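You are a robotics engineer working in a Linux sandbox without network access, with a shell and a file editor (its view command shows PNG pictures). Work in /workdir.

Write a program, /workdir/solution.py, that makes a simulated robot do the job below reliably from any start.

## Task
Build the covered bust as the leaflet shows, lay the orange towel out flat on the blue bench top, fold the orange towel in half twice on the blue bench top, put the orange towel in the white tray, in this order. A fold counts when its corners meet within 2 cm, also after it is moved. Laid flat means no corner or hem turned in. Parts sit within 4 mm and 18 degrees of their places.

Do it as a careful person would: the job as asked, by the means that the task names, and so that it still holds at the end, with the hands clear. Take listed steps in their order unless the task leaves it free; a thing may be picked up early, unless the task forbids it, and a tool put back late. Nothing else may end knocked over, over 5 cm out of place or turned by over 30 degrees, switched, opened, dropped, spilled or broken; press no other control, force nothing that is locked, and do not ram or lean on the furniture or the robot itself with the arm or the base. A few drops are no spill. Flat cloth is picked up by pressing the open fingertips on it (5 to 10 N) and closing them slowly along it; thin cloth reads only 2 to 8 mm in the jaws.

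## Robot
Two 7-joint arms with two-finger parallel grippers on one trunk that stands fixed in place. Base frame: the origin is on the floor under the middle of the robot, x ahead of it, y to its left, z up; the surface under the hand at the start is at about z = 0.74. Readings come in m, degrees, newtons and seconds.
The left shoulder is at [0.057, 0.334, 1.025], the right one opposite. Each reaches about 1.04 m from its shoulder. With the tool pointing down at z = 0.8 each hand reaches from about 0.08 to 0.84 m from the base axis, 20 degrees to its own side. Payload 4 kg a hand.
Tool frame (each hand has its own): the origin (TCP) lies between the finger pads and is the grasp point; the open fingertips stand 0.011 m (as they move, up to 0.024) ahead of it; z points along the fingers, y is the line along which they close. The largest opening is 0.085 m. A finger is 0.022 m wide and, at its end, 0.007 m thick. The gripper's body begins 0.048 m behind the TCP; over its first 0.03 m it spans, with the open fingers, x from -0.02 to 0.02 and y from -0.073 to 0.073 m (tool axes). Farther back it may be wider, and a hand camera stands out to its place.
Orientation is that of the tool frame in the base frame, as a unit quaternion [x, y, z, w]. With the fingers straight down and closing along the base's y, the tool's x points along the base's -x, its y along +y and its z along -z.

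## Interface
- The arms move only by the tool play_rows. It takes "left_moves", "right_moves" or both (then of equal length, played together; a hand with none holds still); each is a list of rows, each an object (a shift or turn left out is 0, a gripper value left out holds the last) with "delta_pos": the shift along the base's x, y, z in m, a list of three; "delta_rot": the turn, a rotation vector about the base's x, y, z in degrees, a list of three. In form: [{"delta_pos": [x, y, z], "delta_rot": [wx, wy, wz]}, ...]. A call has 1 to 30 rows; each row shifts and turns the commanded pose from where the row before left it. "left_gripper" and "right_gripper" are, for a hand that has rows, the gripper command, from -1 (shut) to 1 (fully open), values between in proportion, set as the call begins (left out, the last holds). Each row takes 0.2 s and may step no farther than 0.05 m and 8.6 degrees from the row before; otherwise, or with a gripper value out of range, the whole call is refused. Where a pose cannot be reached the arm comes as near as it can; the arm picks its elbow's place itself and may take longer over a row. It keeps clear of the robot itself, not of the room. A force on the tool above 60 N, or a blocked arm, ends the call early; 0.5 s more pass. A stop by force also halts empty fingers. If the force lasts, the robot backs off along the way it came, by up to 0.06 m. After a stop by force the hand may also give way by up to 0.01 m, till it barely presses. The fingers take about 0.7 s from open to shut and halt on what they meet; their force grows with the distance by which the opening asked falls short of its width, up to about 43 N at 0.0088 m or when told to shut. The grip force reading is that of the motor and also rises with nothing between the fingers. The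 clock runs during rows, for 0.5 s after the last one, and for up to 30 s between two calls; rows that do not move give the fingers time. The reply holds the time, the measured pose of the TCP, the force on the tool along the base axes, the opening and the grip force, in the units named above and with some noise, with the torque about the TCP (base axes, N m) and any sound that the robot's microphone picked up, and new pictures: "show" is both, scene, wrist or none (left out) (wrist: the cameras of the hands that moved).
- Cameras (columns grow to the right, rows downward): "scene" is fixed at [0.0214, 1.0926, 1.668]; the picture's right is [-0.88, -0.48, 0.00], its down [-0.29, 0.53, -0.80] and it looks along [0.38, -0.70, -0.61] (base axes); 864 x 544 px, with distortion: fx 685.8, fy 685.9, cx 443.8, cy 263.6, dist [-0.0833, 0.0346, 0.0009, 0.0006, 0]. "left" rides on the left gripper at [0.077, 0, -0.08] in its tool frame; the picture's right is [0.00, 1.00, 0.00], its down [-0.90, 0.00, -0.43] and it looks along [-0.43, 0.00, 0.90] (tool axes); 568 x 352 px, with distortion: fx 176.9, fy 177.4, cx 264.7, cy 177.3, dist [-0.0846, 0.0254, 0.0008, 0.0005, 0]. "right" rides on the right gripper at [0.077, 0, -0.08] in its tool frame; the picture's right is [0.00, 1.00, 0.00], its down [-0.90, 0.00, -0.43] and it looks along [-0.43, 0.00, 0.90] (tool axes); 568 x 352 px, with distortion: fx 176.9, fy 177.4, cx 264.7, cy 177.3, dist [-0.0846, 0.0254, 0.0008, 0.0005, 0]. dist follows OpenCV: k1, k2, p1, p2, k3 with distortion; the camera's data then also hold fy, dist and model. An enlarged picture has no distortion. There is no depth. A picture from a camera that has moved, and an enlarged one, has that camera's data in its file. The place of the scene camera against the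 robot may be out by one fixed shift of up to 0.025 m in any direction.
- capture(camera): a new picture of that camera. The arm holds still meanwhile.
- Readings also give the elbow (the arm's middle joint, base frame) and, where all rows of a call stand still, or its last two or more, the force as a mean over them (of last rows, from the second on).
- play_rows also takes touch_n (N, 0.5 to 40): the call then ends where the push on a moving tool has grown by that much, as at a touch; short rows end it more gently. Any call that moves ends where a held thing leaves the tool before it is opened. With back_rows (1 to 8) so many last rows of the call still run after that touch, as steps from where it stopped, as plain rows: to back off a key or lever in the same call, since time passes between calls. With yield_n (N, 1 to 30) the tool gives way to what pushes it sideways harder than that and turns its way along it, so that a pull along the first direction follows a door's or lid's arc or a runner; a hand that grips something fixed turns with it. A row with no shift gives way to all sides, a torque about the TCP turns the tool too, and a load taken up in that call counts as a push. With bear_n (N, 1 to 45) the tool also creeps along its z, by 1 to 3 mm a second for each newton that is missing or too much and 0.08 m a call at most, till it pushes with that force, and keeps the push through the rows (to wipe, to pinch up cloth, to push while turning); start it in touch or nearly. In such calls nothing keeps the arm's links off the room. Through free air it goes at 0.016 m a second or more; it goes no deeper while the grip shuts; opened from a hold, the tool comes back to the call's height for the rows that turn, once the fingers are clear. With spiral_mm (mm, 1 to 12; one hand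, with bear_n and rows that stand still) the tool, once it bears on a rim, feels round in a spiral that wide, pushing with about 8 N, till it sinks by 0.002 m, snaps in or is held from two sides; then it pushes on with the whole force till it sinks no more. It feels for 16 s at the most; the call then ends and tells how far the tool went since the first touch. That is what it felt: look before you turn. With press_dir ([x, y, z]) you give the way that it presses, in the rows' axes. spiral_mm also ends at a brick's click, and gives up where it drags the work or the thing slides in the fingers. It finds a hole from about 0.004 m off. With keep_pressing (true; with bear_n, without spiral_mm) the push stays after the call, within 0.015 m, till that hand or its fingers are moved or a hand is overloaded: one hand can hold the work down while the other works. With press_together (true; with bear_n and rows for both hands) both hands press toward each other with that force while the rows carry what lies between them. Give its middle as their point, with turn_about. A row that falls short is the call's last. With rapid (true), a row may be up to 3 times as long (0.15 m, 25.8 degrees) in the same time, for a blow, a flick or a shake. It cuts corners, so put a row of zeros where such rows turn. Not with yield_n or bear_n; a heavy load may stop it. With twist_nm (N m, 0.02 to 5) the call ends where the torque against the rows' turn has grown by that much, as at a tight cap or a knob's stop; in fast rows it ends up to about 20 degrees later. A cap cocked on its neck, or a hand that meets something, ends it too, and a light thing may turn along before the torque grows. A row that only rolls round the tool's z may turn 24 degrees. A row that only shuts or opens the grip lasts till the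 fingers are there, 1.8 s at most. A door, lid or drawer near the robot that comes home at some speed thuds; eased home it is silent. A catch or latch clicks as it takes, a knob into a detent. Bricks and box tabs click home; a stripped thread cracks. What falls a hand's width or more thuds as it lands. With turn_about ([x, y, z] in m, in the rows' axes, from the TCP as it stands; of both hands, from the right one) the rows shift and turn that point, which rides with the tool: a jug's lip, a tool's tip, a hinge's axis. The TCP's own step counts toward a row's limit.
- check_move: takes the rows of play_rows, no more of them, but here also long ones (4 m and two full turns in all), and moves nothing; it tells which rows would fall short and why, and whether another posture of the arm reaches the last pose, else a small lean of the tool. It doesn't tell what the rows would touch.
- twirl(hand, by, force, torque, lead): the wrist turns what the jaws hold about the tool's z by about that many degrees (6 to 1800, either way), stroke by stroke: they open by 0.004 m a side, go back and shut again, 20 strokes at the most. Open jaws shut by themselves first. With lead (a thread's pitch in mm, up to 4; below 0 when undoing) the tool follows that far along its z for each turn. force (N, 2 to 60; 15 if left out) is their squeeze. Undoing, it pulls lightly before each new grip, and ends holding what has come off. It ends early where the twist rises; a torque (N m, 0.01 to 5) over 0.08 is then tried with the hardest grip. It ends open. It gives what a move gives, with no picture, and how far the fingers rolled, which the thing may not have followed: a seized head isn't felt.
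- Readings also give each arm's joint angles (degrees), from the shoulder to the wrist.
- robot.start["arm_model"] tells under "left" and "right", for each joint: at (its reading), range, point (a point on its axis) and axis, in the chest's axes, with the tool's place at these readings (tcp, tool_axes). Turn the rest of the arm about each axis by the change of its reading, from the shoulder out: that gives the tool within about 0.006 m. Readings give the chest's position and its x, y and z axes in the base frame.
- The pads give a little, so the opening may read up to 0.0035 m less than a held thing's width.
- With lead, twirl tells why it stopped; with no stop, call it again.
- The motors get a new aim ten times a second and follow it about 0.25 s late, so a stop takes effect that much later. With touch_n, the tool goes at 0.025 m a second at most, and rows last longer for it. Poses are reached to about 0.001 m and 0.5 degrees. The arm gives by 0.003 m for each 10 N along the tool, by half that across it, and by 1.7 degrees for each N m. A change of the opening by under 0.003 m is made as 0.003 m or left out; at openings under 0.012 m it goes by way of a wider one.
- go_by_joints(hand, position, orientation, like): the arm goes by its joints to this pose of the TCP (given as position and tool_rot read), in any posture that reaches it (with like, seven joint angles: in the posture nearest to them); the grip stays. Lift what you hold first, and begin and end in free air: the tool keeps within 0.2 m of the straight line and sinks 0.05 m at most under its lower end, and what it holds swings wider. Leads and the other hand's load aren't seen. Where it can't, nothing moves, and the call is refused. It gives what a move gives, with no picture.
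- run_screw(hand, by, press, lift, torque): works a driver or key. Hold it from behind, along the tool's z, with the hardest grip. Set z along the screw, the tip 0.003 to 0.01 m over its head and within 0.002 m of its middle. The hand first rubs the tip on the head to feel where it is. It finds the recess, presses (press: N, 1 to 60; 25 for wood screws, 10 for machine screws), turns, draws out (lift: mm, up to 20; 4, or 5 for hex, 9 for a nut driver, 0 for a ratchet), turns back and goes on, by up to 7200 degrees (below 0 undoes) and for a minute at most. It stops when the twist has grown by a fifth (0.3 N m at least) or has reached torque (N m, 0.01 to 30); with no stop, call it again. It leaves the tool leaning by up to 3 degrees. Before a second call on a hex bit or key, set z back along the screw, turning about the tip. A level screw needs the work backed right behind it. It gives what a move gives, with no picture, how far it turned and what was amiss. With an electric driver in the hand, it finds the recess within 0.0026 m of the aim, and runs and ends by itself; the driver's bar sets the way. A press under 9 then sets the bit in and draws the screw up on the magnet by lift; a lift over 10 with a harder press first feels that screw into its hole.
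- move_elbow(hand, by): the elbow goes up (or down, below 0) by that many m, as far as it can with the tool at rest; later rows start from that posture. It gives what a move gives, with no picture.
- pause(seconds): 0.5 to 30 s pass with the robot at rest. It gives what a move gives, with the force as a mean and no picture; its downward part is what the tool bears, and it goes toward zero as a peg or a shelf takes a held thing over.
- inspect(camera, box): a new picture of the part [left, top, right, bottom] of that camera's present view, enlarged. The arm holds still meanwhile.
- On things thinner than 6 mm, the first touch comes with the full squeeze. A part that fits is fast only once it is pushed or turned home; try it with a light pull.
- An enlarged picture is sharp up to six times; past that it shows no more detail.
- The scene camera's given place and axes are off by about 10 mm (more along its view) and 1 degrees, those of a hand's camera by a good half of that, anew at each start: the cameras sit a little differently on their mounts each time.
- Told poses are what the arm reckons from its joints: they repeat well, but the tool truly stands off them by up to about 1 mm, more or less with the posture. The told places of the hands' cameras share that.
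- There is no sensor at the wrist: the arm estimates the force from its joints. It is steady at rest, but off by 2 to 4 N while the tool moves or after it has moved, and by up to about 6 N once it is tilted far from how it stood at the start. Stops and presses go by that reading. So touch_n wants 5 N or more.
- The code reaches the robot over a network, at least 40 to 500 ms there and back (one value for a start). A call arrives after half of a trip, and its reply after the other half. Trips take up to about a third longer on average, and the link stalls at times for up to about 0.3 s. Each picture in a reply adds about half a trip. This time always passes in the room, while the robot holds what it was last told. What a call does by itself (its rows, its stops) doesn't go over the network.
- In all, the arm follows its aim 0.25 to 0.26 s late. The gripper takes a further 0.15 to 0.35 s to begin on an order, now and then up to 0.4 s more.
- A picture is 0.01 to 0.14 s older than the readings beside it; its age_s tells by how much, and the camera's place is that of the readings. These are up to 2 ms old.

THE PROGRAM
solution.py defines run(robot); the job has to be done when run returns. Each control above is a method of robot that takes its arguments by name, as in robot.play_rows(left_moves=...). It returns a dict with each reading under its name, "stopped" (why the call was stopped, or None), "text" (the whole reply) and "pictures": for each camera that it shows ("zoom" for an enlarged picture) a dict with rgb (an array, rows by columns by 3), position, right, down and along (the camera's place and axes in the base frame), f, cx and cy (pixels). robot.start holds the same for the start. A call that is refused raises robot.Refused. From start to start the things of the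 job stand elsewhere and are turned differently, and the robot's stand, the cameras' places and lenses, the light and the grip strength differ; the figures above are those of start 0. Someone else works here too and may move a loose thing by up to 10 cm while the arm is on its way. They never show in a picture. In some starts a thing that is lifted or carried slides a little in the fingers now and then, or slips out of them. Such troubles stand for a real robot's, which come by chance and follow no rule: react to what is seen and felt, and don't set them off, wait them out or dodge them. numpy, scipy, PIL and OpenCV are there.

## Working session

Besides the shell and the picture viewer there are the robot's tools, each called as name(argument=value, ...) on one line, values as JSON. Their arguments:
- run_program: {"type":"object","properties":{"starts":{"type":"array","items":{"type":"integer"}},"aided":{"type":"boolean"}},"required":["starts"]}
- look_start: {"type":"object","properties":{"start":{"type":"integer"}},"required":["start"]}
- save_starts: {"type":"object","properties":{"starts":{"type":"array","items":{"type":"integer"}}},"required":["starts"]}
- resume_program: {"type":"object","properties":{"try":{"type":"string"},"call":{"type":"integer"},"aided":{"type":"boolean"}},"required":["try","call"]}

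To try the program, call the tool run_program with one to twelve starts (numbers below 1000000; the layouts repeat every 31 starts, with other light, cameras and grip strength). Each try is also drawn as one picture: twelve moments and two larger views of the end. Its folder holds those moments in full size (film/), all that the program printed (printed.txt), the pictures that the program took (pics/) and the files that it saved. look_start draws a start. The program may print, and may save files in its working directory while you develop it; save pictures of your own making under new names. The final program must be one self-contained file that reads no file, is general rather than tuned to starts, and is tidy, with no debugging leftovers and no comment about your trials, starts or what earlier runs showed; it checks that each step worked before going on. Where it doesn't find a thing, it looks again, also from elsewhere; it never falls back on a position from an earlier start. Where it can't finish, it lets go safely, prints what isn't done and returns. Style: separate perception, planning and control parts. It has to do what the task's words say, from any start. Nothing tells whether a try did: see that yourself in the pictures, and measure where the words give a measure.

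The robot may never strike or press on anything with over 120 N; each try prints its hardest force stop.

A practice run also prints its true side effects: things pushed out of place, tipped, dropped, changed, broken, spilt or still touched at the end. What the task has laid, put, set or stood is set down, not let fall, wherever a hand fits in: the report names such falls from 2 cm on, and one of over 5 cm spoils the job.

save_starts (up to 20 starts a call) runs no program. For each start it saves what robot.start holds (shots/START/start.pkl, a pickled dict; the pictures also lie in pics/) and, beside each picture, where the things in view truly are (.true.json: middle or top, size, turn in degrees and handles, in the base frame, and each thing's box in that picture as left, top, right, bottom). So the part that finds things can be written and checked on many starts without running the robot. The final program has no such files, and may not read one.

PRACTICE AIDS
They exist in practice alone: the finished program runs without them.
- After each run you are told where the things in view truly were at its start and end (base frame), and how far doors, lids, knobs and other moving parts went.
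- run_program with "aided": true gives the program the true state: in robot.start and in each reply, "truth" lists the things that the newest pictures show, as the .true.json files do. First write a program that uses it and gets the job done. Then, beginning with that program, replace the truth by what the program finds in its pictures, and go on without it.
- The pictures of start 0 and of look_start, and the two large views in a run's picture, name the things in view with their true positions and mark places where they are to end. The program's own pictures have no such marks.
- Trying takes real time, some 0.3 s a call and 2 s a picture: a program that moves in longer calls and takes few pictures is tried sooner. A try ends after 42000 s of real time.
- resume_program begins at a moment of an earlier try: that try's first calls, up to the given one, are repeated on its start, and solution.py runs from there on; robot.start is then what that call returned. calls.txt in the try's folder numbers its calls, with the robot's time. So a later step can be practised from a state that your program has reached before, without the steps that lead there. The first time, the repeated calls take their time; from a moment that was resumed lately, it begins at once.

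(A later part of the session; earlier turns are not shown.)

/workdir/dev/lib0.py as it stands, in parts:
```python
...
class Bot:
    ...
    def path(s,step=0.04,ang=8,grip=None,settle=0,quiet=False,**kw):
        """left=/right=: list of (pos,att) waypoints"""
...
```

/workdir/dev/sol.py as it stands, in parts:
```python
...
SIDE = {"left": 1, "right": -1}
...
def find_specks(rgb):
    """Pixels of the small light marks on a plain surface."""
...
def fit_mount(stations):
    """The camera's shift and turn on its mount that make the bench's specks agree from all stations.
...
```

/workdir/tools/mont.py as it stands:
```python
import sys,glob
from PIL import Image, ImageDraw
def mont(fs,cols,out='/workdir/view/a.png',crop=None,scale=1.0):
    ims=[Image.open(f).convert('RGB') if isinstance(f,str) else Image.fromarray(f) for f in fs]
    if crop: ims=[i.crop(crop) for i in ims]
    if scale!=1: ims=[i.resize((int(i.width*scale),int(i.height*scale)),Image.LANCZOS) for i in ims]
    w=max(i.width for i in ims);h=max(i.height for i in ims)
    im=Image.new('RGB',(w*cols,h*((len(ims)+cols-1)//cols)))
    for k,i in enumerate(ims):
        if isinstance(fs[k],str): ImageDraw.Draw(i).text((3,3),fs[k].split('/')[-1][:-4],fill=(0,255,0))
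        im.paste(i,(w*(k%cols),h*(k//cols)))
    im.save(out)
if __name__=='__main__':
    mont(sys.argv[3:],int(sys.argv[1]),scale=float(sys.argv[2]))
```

run_program(starts=[1,2,5,7,13,15,20,21,27,29], aided=true)

```text
start 1: the program ran to its end; ended at 21 s after 54 calls; force stops 0; side effects: none; picture: runs/012_start1/film.png
truly, at the start (base frame, m): walnut plinth middle [0.424, 0.153, 0.761], turned -116.0 degrees; grey bust neck middle [0.521, 0.388, 0.772], turned -122.0 degrees; grey bust head middle [0.532, 0.096, 0.773], turned 123.0 degrees; clear dust cover middle [0.708, 0.323, 0.825], turned -138.0 degrees; orange towel middle [0.571, -0.214, 0.759], its own corners [[0.532, -0.182, 0.741], [0.63, -0.111, 0.754], [0.62, -0.21, 0.769], [0.516, -0.348, 0.741]], 30% lying open; blue bench top top [0.72, -0.15, 0.74], turned -90.0 degrees; white tray top [0.56, -0.52, 0.744], turned -90.0 degrees; bust stand middle [0.665, 0.14, 0.757], turned -90.0 degrees; white tray middle [0.56, -0.52, 0.755], turned -90.0 degrees; leaflet middle [0.876, -0.218, 0.873], turned -78.0 degrees
truly, at the end (base frame, m): walnut plinth middle [0.424, 0.153, 0.761], turned -116.0 degrees; grey bust neck middle [0.521, 0.388, 0.772], turned -122.0 degrees; grey bust head middle [0.532, 0.096, 0.773], turned 123.0 degrees; clear dust cover middle [0.708, 0.323, 0.825], turned -138.0 degrees; orange towel middle [0.571, -0.214, 0.759], its own corners [[0.532, -0.182, 0.741], [0.63, -0.111, 0.754], [0.62, -0.21, 0.769], [0.516, -0.348, 0.741]], 30% lying open; blue bench top top [0.72, -0.15, 0.74], turned -90.0 degrees; white tray top [0.56, -0.52, 0.744], turned -90.0 degrees; bust stand middle [0.665, 0.14, 0.757], turned -90.0 degrees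; leaflet middle [0.876, -0.218, 0.873], turned -78.0 degrees

start 2: the program ran to its end; ended at 42 s after 54 calls; force stops 0; side effects: none; picture: runs/012_start2/film.png
truly, at the start (base frame, m): walnut plinth middle [0.529, 0.041, 0.761], turned 63.0 degrees; grey bust neck middle [0.482, -0.082, 0.772], turned -139.0 degrees; grey bust head middle [0.544, 0.184, 0.773], turned 48.0 degrees; clear dust cover middle [0.771, 0.335, 0.825], turned -172.0 degrees; orange towel middle [0.677, -0.173, 0.76], its own corners [[0.634, -0.127, 0.743], [0.724, -0.065, 0.76], [0.81, -0.209, 0.753], [0.608, -0.3, 0.741]], 32% lying open; blue bench top top [0.77, -0.15, 0.74], turned -90.0 degrees; white tray top [0.61, -0.52, 0.744], turned -90.0 degrees; bust stand middle [0.715, 0.14, 0.757], turned -90.0 degrees; white tray middle [0.61, -0.52, 0.755], turned -90.0 degrees
truly, at the end (base frame, m): walnut plinth middle [0.529, 0.041, 0.761], turned 63.0 degrees; grey bust neck middle [0.482, -0.082, 0.772], turned -139.0 degrees; grey bust head middle [0.544, 0.184, 0.773], turned 48.0 degrees; clear dust cover middle [0.771, 0.335, 0.825], turned -172.0 degrees; orange towel middle [0.677, -0.173, 0.76], its own corners [[0.634, -0.127, 0.743], [0.724, -0.065, 0.76], [0.81, -0.209, 0.753], [0.608, -0.3, 0.741]], 32% lying open; blue bench top top [0.77, -0.15, 0.74], turned -90.0 degrees; white tray top [0.61, -0.52, 0.744], turned -90.0 degrees; bust stand middle [0.715, 0.14, 0.757], turned -90.0 degrees

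start 5: the program ran to its end; ended at 34 s after 54 calls; force stops 0; side effects: none; picture: runs/012_start5/film.png
truly, at the start (base frame, m): walnut plinth middle [0.495, 0.329, 0.761], turned -165.0 degrees; grey bust neck middle [0.598, 0.328, 0.772], turned -34.0 degrees; grey bust head middle [0.536, 0.19, 0.773], turned 81.0 degrees; clear dust cover middle [0.644, 0.464, 0.825], turned -102.0 degrees; orange towel middle [0.654, -0.065, 0.758], its own corners [[0.619, -0.019, 0.741], [0.747, 0.034, 0.756], [0.72, -0.073, 0.77], [0.588, -0.175, 0.741]], 32% lying open; blue bench top top [0.77, -0.05, 0.74], turned -90.0 degrees; white tray top [0.61, -0.42, 0.744], turned -90.0 degrees; bust stand middle [0.715, 0.24, 0.757], turned -90.0 degrees; white tray middle [0.61, -0.42, 0.755], turned -90.0 degrees; leaflet middle [0.903, -0.102, 0.873], turned -82.0 degrees
truly, at the end (base frame, m): walnut plinth middle [0.495, 0.329, 0.761], turned -165.0 degrees; grey bust neck middle [0.598, 0.328, 0.772], turned -34.0 degrees; grey bust head middle [0.536, 0.19, 0.773], turned 81.0 degrees; clear dust cover middle [0.644, 0.464, 0.825], turned -102.0 degrees; orange towel middle [0.654, -0.065, 0.758], its own corners [[0.619, -0.019, 0.741], [0.747, 0.034, 0.756], [0.72, -0.073, 0.77], [0.588, -0.175, 0.741]], 32% lying open; blue bench top top [0.77, -0.05, 0.74], turned -90.0 degrees; white tray top [0.61, -0.42, 0.744], turned -90.0 degrees; bust stand middle [0.715, 0.24, 0.757], turned -90.0 degrees; leaflet middle [0.903, -0.102, 0.873], turned -82.0 degrees

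start 7: the program ran to its end; ended at 49 s after 56 calls; force stops 0; side effects: none; picture: runs/012_start7/film.png
truly, at the start (base frame, m): walnut plinth middle [0.468, 0.316, 0.761], turned -23.0 degrees; grey bust neck middle [0.47, 0.124, 0.772], turned 58.0 degrees; grey bust head middle [0.375, 0.281, 0.773], turned 15.0 degrees; clear dust cover middle [0.48, 0.551, 0.825], turned -32.0 degrees; orange towel middle [0.527, -0.008, 0.758], its own corners [[0.485, 0.047, 0.742], [0.625, 0.079, 0.754], [0.577, -0.034, 0.746], [0.442, -0.11, 0.741]], 31% lying open; blue bench top top [0.67, 0.05, 0.74], turned -90.0 degrees; white tray top [0.51, -0.32, 0.744], turned -90.0 degrees; bust stand middle [0.615, 0.34, 0.757], turned -90.0 degrees; white tray middle [0.51, -0.32, 0.755], turned -90.0 degrees
truly, at the end (base frame, m): walnut plinth middle [0.468, 0.316, 0.761], turned -23.0 degrees; grey bust neck middle [0.47, 0.124, 0.772], turned 58.0 degrees; grey bust head middle [0.375, 0.281, 0.773], turned 15.0 degrees; clear dust cover middle [0.48, 0.551, 0.825], turned -32.0 degrees; orange towel middle [0.527, -0.008, 0.758], its own corners [[0.485, 0.047, 0.742], [0.625, 0.079, 0.754], [0.577, -0.034, 0.746], [0.442, -0.11, 0.741]], 31% lying open; blue bench top top [0.67, 0.05, 0.74], turned -90.0 degrees; white tray top [0.51, -0.32, 0.744], turned -90.0 degrees; bust stand middle [0.615, 0.34, 0.757], turned -90.0 degrees; leaflet middle [0.835, -0.06, 0.873], turned -69.0 degrees; white tray middle [0.51, -0.32, 0.755], turned -90.0 degrees

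start 13: the program ran to its end; ended at 29 s after 56 calls; force stops 0; side effects: none; picture: runs/012_start13/film.png
truly, at the start (base frame, m): walnut plinth middle [0.518, 0.163, 0.761], turned 136.0 degrees; grey bust neck middle [0.668, 0.194, 0.772], turned -179.0 degrees; grey bust head middle [0.434, 0.306, 0.773], turned -57.0 degrees; clear dust cover middle [0.555, 0.578, 0.825], turned -49.0 degrees; orange towel middle [0.649, 0.035, 0.761], its own corners [[0.603, 0.076, 0.741], [0.726, 0.101, 0.754], [0.687, 0.04, 0.766], [0.551, -0.068, 0.741]], 28% lying open; blue bench top top [0.72, 0.05, 0.74], turned -90.0 degrees; white tray top [0.56, -0.32, 0.744], turned -90.0 degrees; bust stand middle [0.665, 0.34, 0.757], turned -90.0 degrees; white tray middle [0.56, -0.32, 0.755], turned -90.0 degrees
truly, at the end (base frame, m): walnut plinth middle [0.518, 0.163, 0.761], turned 136.0 degrees; grey bust neck middle [0.668, 0.194, 0.772], turned -179.0 degrees; grey bust head middle [0.434, 0.306, 0.773], turned -57.0 degrees; clear dust cover middle [0.555, 0.578, 0.825], turned -49.0 degrees; orange towel middle [0.649, 0.035, 0.761], its own corners [[0.603, 0.076, 0.741], [0.726, 0.101, 0.754], [0.687, 0.04, 0.766], [0.551, -0.068, 0.741]], 28% lying open; blue bench top top [0.72, 0.05, 0.74], turned -90.0 degrees; white tray top [0.56, -0.32, 0.744], turned -90.0 degrees; bust stand middle [0.665, 0.34, 0.757], turned -90.0 degrees; white tray middle [0.56, -0.32, 0.755], turned -90.0 degrees

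start 15: the program ran to its end; ended at 26 s after 54 calls; force stops 0; side effects: none; picture: runs/012_start15/film.png
truly, at the start (base frame, m): walnut plinth middle [0.523, 0.395, 0.761], turned 13.0 degrees; grey bust neck middle [0.5, 0.1, 0.772], turned 60.0 degrees; grey bust head middle [0.587, 0.105, 0.773], turned -51.0 degrees; clear dust cover middle [0.652, 0.386, 0.825], turned 167.0 degrees; orange towel middle [0.698, -0.164, 0.757], its own corners [[0.67, -0.119, 0.741], [0.8, -0.104, 0.753], [0.765, -0.185, 0.774], [0.596, -0.252, 0.741]], 32% lying open; blue bench top top [0.77, -0.1, 0.74], turned -90.0 degrees; white tray top [0.61, -0.47, 0.744], turned -90.0 degrees; bust stand middle [0.715, 0.19, 0.757], turned -90.0 degrees; white tray middle [0.61, -0.47, 0.755], turned -90.0 degrees
truly, at the end (base frame, m): walnut plinth middle [0.523, 0.395, 0.761], turned 13.0 degrees; grey bust neck middle [0.5, 0.1, 0.772], turned 60.0 degrees; grey bust head middle [0.587, 0.105, 0.773], turned -51.0 degrees; clear dust cover middle [0.652, 0.386, 0.825], turned 167.0 degrees; orange towel middle [0.698, -0.164, 0.757], its own corners [[0.67, -0.119, 0.741], [0.8, -0.104, 0.753], [0.765, -0.185, 0.774], [0.596, -0.252, 0.741]], 32% lying open; blue bench top top [0.77, -0.1, 0.74], turned -90.0 degrees; white tray top [0.61, -0.47, 0.744], turned -90.0 degrees; bust stand middle [0.715, 0.19, 0.757], turned -90.0 degrees

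start 20: the program ran to its end; ended at 26 s after 54 calls; force stops 0; side effects: none; picture: runs/012_start20/film.png
truly, at the start (base frame, m): walnut plinth middle [0.46, 0.297, 0.761], turned -70.0 degrees; grey bust neck middle [0.447, 0.055, 0.772], turned -116.0 degrees; grey bust head middle [0.47, 0.369, 0.773], turned -11.0 degrees; clear dust cover middle [0.638, 0.391, 0.825], turned 91.0 degrees; orange towel middle [0.547, -0.064, 0.759], its own corners [[0.526, -0.031, 0.741], [0.61, 0.027, 0.754], [0.611, -0.065, 0.759], [0.505, -0.195, 0.741]], 31% lying open; blue bench top top [0.67, -0.05, 0.74], turned -90.0 degrees; white tray top [0.51, -0.42, 0.744], turned -90.0 degrees; leaflet middle [0.785, -0.152, 0.873], turned -85.0 degrees; white tray middle [0.51, -0.42, 0.755], turned -90.0 degrees; bust stand middle [0.615, 0.24, 0.757], turned -90.0 degrees
truly, at the end (base frame, m): walnut plinth middle [0.46, 0.297, 0.761], turned -70.0 degrees; grey bust neck middle [0.447, 0.055, 0.772], turned -116.0 degrees; grey bust head middle [0.47, 0.369, 0.773], turned -11.0 degrees; clear dust cover middle [0.638, 0.391, 0.825], turned 91.0 degrees; orange towel middle [0.547, -0.064, 0.759], its own corners [[0.526, -0.031, 0.741], [0.61, 0.027, 0.754], [0.611, -0.065, 0.759], [0.505, -0.195, 0.741]], 31% lying open; blue bench top top [0.67, -0.05, 0.74], turned -90.0 degrees; white tray top [0.51, -0.42, 0.744], turned -90.0 degrees; bust stand middle [0.615, 0.24, 0.757], turned -90.0 degrees; leaflet middle [0.785, -0.152, 0.873], turned -85.0 degrees; white tray middle [0.51, -0.42, 0.755], turned -90.0 degrees

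start 21: the program ran to its end; ended at 39 s after 54 calls; force stops 0; side effects: none; picture: runs/012_start21/film.png
truly, at the start (base frame, m): walnut plinth middle [0.46, 0.253, 0.761], turned -178.0 degrees; grey bust neck middle [0.636, 0.161, 0.772], turned 78.0 degrees; grey bust head middle [0.415, 0.151, 0.773], turned 131.0 degrees; clear dust cover middle [0.632, 0.497, 0.825], turned 115.0 degrees; orange towel middle [0.596, -0.116, 0.758], its own corners [[0.573, -0.071, 0.741], [0.693, -0.043, 0.752], [0.64, -0.135, 0.765], [0.506, -0.229, 0.741]], 31% lying open; blue bench top top [0.72, 0.0, 0.74], turned -90.0 degrees; white tray top [0.56, -0.37, 0.744], turned -90.0 degrees; bust stand middle [0.665, 0.29, 0.757], turned -90.0 degrees; white tray middle [0.56, -0.37, 0.755], turned -90.0 degrees
truly, at the end (base frame, m): walnut plinth middle [0.46, 0.253, 0.761], turned -178.0 degrees; grey bust neck middle [0.636, 0.161, 0.772], turned 78.0 degrees; grey bust head middle [0.415, 0.151, 0.773], turned 131.0 degrees; clear dust cover middle [0.632, 0.497, 0.825], turned 115.0 degrees; orange towel middle [0.596, -0.116, 0.758], its own corners [[0.573, -0.071, 0.741], [0.693, -0.043, 0.752], [0.64, -0.135, 0.765], [0.506, -0.229, 0.741]], 31% lying open; blue bench top top [0.72, 0.0, 0.74], turned -90.0 degrees; white tray top [0.56, -0.37, 0.744], turned -90.0 degrees; bust stand middle [0.665, 0.29, 0.757], turned -90.0 degrees; white tray middle [0.56, -0.37, 0.755], turned -90.0 degrees; leaflet middle [0.891, -0.041, 0.873], turned -91.0 degrees

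start 27: the program ran to its end; ended at 35 s after 54 calls; force stops 0; side effects: none; picture: runs/012_start27/film.png
truly, at the start (base frame, m): walnut plinth middle [0.465, 0.255, 0.761], turned 93.0 degrees; grey bust neck middle [0.399, 0.422, 0.772], turned 157.0 degrees; grey bust head middle [0.469, 0.158, 0.773], turned -140.0 degrees; clear dust cover middle [0.63, 0.394, 0.825], turned 10.0 degrees; orange towel middle [0.602, -0.122, 0.758], its own corners [[0.559, -0.09, 0.741], [0.659, -0.023, 0.759], [0.657, -0.123, 0.76], [0.537, -0.248, 0.741]], 30% lying open; blue bench top top [0.67, -0.1, 0.74], turned -90.0 degrees; white tray top [0.51, -0.47, 0.744], turned -90.0 degrees; bust stand middle [0.615, 0.19, 0.757], turned -90.0 degrees; white tray middle [0.51, -0.47, 0.755], turned -90.0 degrees; leaflet middle [0.819, 0.003, 0.873], turned -97.0 degrees
truly, at the end (base frame, m): walnut plinth middle [0.465, 0.255, 0.761], turned 93.0 degrees; grey bust neck middle [0.399, 0.422, 0.772], turned 157.0 degrees; grey bust head middle [0.469, 0.158, 0.773], turned -140.0 degrees; clear dust cover middle [0.63, 0.394, 0.825], turned 10.0 degrees; orange towel middle [0.602, -0.122, 0.758], its own corners [[0.559, -0.09, 0.741], [0.659, -0.023, 0.759], [0.657, -0.123, 0.76], [0.537, -0.248, 0.741]], 30% lying open; blue bench top top [0.67, -0.1, 0.74], turned -90.0 degrees; white tray top [0.51, -0.47, 0.744], turned -90.0 degrees; leaflet middle [0.819, 0.003, 0.873], turned -97.0 degrees; bust stand middle [0.615, 0.19, 0.757], turned -90.0 degrees

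start 29: the program ran to its end; ended at 29 s after 54 calls; force stops 0; side effects: none; picture: runs/012_start29/film.png
truly, at the start (base frame, m): walnut plinth middle [0.525, 0.295, 0.761], turned -123.0 degrees; grey bust neck middle [0.51, 0.139, 0.772], turned 67.0 degrees; grey bust head middle [0.587, 0.072, 0.773], turned 96.0 degrees; clear dust cover middle [0.663, 0.381, 0.825], turned 149.0 degrees; orange towel middle [0.672, -0.17, 0.757], its own corners [[0.666, -0.113, 0.741], [0.787, -0.133, 0.765], [0.763, -0.285, 0.743], [0.548, -0.243, 0.741]], 34% lying open; blue bench top top [0.82, -0.1, 0.74], turned -90.0 degrees; white tray top [0.66, -0.47, 0.744], turned -90.0 degrees; bust stand middle [0.765, 0.19, 0.757], turned -90.0 degrees; white tray middle [0.66, -0.47, 0.755], turned -90.0 degrees
truly, at the end (base frame, m): walnut plinth middle [0.525, 0.295, 0.761], turned -123.0 degrees; grey bust neck middle [0.51, 0.139, 0.772], turned 67.0 degrees; grey bust head middle [0.587, 0.072, 0.773], turned 96.0 degrees; clear dust cover middle [0.663, 0.381, 0.825], turned 149.0 degrees; orange towel middle [0.672, -0.17, 0.757], its own corners [[0.666, -0.113, 0.741], [0.787, -0.133, 0.765], [0.763, -0.285, 0.743], [0.548, -0.243, 0.741]], 34% lying open; blue bench top top [0.82, -0.1, 0.74], turned -90.0 degrees; white tray top [0.66, -0.47, 0.744], turned -90.0 degrees; bust stand middle [0.765, 0.19, 0.757], turned -90.0 degrees
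```

```bash
cd /workdir; cat src/*.py > dev/sol.py; cat > tools/v4.py <<'E'
import sys,pickle,glob,time;sys.path[:0]=['/workdir/dev','/workdir/tools']
from sol import *
from mont import mont
for f in sorted(glob.glob('/workdir/runs/012*/e6.pkl')):
    d=pickle.load(open(f,'rb'));d['mount']={}
    for h in SIDE:
        t=time.time();m=fit_mount(d['cal'][h]);m2=fit_mount(d['cal'][h][:4]);d['mount'][h]=m
        print(f.split('/')[-2],h,[sum(len(find_specks(p['rgb'])) for p in s) for s in d['cal'][h]],*[None if x is None else np.r_[x[:3]*1000,np.degrees(x[3:])].round(1) for x in(m,m2)])
    pickle.dump(d,open(f,'wb'))
mont([p['rgb'] for s in d['cal']['left'][:3] for p in s],4,scale=0.75)
E
python3 tools/v4.py
```

```text
012_start1 left [80, 202, 112, 138, 72, 98] [ 3.3 -4.  -3.6  0.5  0.6 -0.2] [ 3.4 -3.9 -3.6  0.5  0.6 -0.2]
012_start1 right [33, 53, 46, 46, 49, 84] [-0.6  2.9  9.8  0.2  0.3 -0.2] [-0.7  2.6  9.5  0.1  0.4 -0.3]
012_start13 left [76, 80, 75, 74, 65, 79] [-0.2  7.9 -8.3 -1.1 -0.2  0.1] [ 0.6  8.  -8.7 -1.1 -0.3  0.1]
012_start13 right [36, 113, 62, 61, 45, 96] [-0.1 -2.  -2.9  0.  -0.  -0.2] [-0.  -1.8 -3.2  0.  -0.  -0.2]
012_start15 left [57, 77, 78, 62, 67, 59] [-0.6  1.1  1.9 -0.4  0.5 -0.5] [-0.8  1.   1.8 -0.5  0.5 -0.5]
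012_start15 right [44, 155, 70, 111, 49, 229] [ 4.6 -6.2 -4.8  0.2 -0.3 -0.6] [ 4.4 -6.4 -4.6  0.2 -0.3 -0.5]
012_start2 left [85, 184, 122, 144, 92, 104] [-3.4 -2.5  4.6  0.1 -0.4  0.3] [-3.7 -2.5  4.4  0.1 -0.3  0.3]
012_start2 right [38, 66, 64, 83, 45, 128] [ 5.5 -1.3 -3.9 -0.2 -0.5 -0. ] [ 5.4 -1.4 -4.  -0.3 -0.5 -0. ]
012_start20 left [57, 85, 95, 101, 73, 82] [ 2.1 -0.6  5.7 -0.3 -0.2 -0.3] [ 2.5 -0.7  7.  -0.4 -0.2 -0.4]
012_start20 right [26, 25, 48, 26, 37, 22] [  0.4   1.  -21.9   0.3   0.6   0.1] [  0.6   1.2 -21.6   0.4   0.6  -0. ]
012_start21 left [73, 151, 88, 106, 75, 93] [-2.8 -2.5 -3.7 -0.6  0.4 -0.4] [-2.8 -2.7 -3.2 -0.6  0.4 -0.4]
012_start21 right [33, 33, 48, 30, 39, 34] [-0.2 -0.6 -6.7 -0.  -0.5  0.4] [ 0.  -0.4 -6.   0.1 -0.6  0.5]
012_start27 left [52, 95, 91, 120, 76, 79] [-1.7 -2.3  2.9  0.5 -0.3 -0. ] [-1.6 -2.3  2.8  0.5 -0.3 -0. ]
012_start27 right [43, 53, 58, 95, 47, 96] [5.3 5.9 8.2 0.1 0.1 0.5] [5.4 6.2 8.  0.1 0.  0.6]
012_start29 left [71, 175, 112, 127, 93, 121] [-4.1  4.2  8.3 -0.6  0.2  0.5] [-4.3  4.1  8.3 -0.6  0.2  0.5]
012_start29 right [27, 30, 45, 39, 25, 41] [-2.7  2.8 -4.1  0.2  0.1  0.6] [-3.1  2.1 -4.2  0.2  0.2  0.6]
012_start5 left [50, 95, 77, 50, 63, 77] [-5.8  3.3  2.2 -0.7 -0.  -0.5] [-5.5  3.4  2.5 -0.7 -0.1 -0.4]
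012_start5 right [26, 78, 46, 82, 42, 112] [ 2.7 -3.2 -7.6 -0.6 -0.1  0.3] [ 2.7 -3.2 -8.1 -0.6 -0.1  0.3]
012_start7 left [61, 77, 88, 89, 58, 73] [-3.2  3.3 -6.  -0.3  0.3  0.5] [-3.3  3.  -5.5 -0.3  0.3  0.6]
012_start7 right [32, 38, 51, 21, 36, 32] [ 4.  -1.3  8.5  0.5  0.1  0.1] [ 3.8 -1.5  8.3  0.4  0.1  0.1]
```

View /workdir/view/a.png

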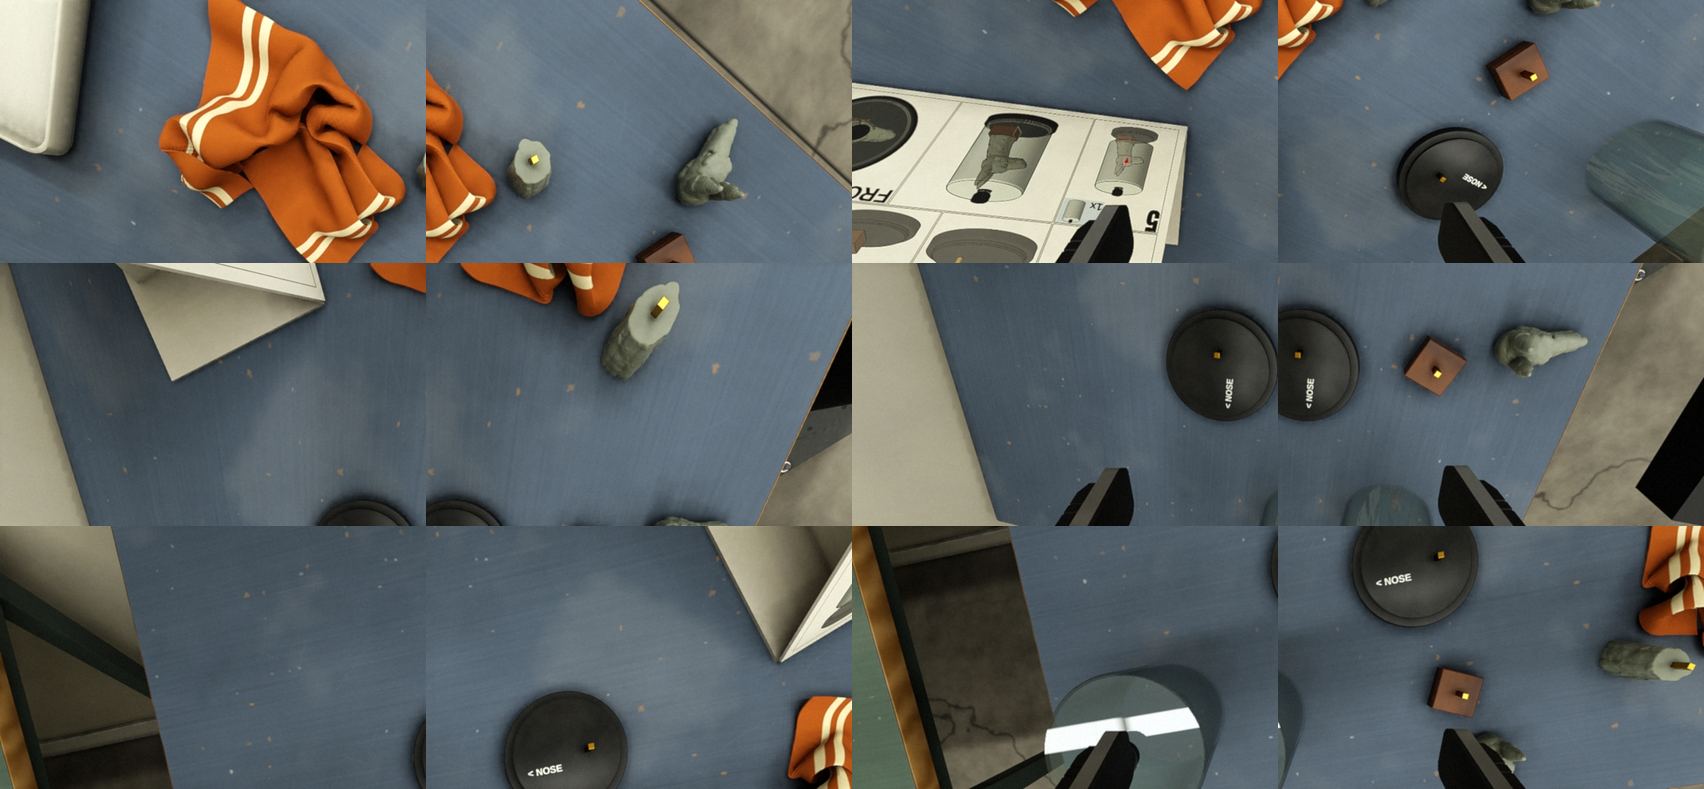

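```bash
cd /workdir && ls && wc -l src/*.py dev/*.py
```

```text
dev
pics
runs
shots
solution.py
src
start0
tools
view
   68 src/00_head.py
  101 src/10_camera.py
   12 src/40_plan.py
  108 src/50_control.py
   63 dev/cal.py
   19 dev/dbg.py
   17 dev/e1.py
   33 dev/e2.py
   21 dev/e3.py
   18 dev/e4.py
   49 dev/e5.py
   11 dev/e6.py
  115 dev/lib0.py
   45 dev/model.py
   31 dev/model2.py
  289 dev/sol.py
 1000 total
```

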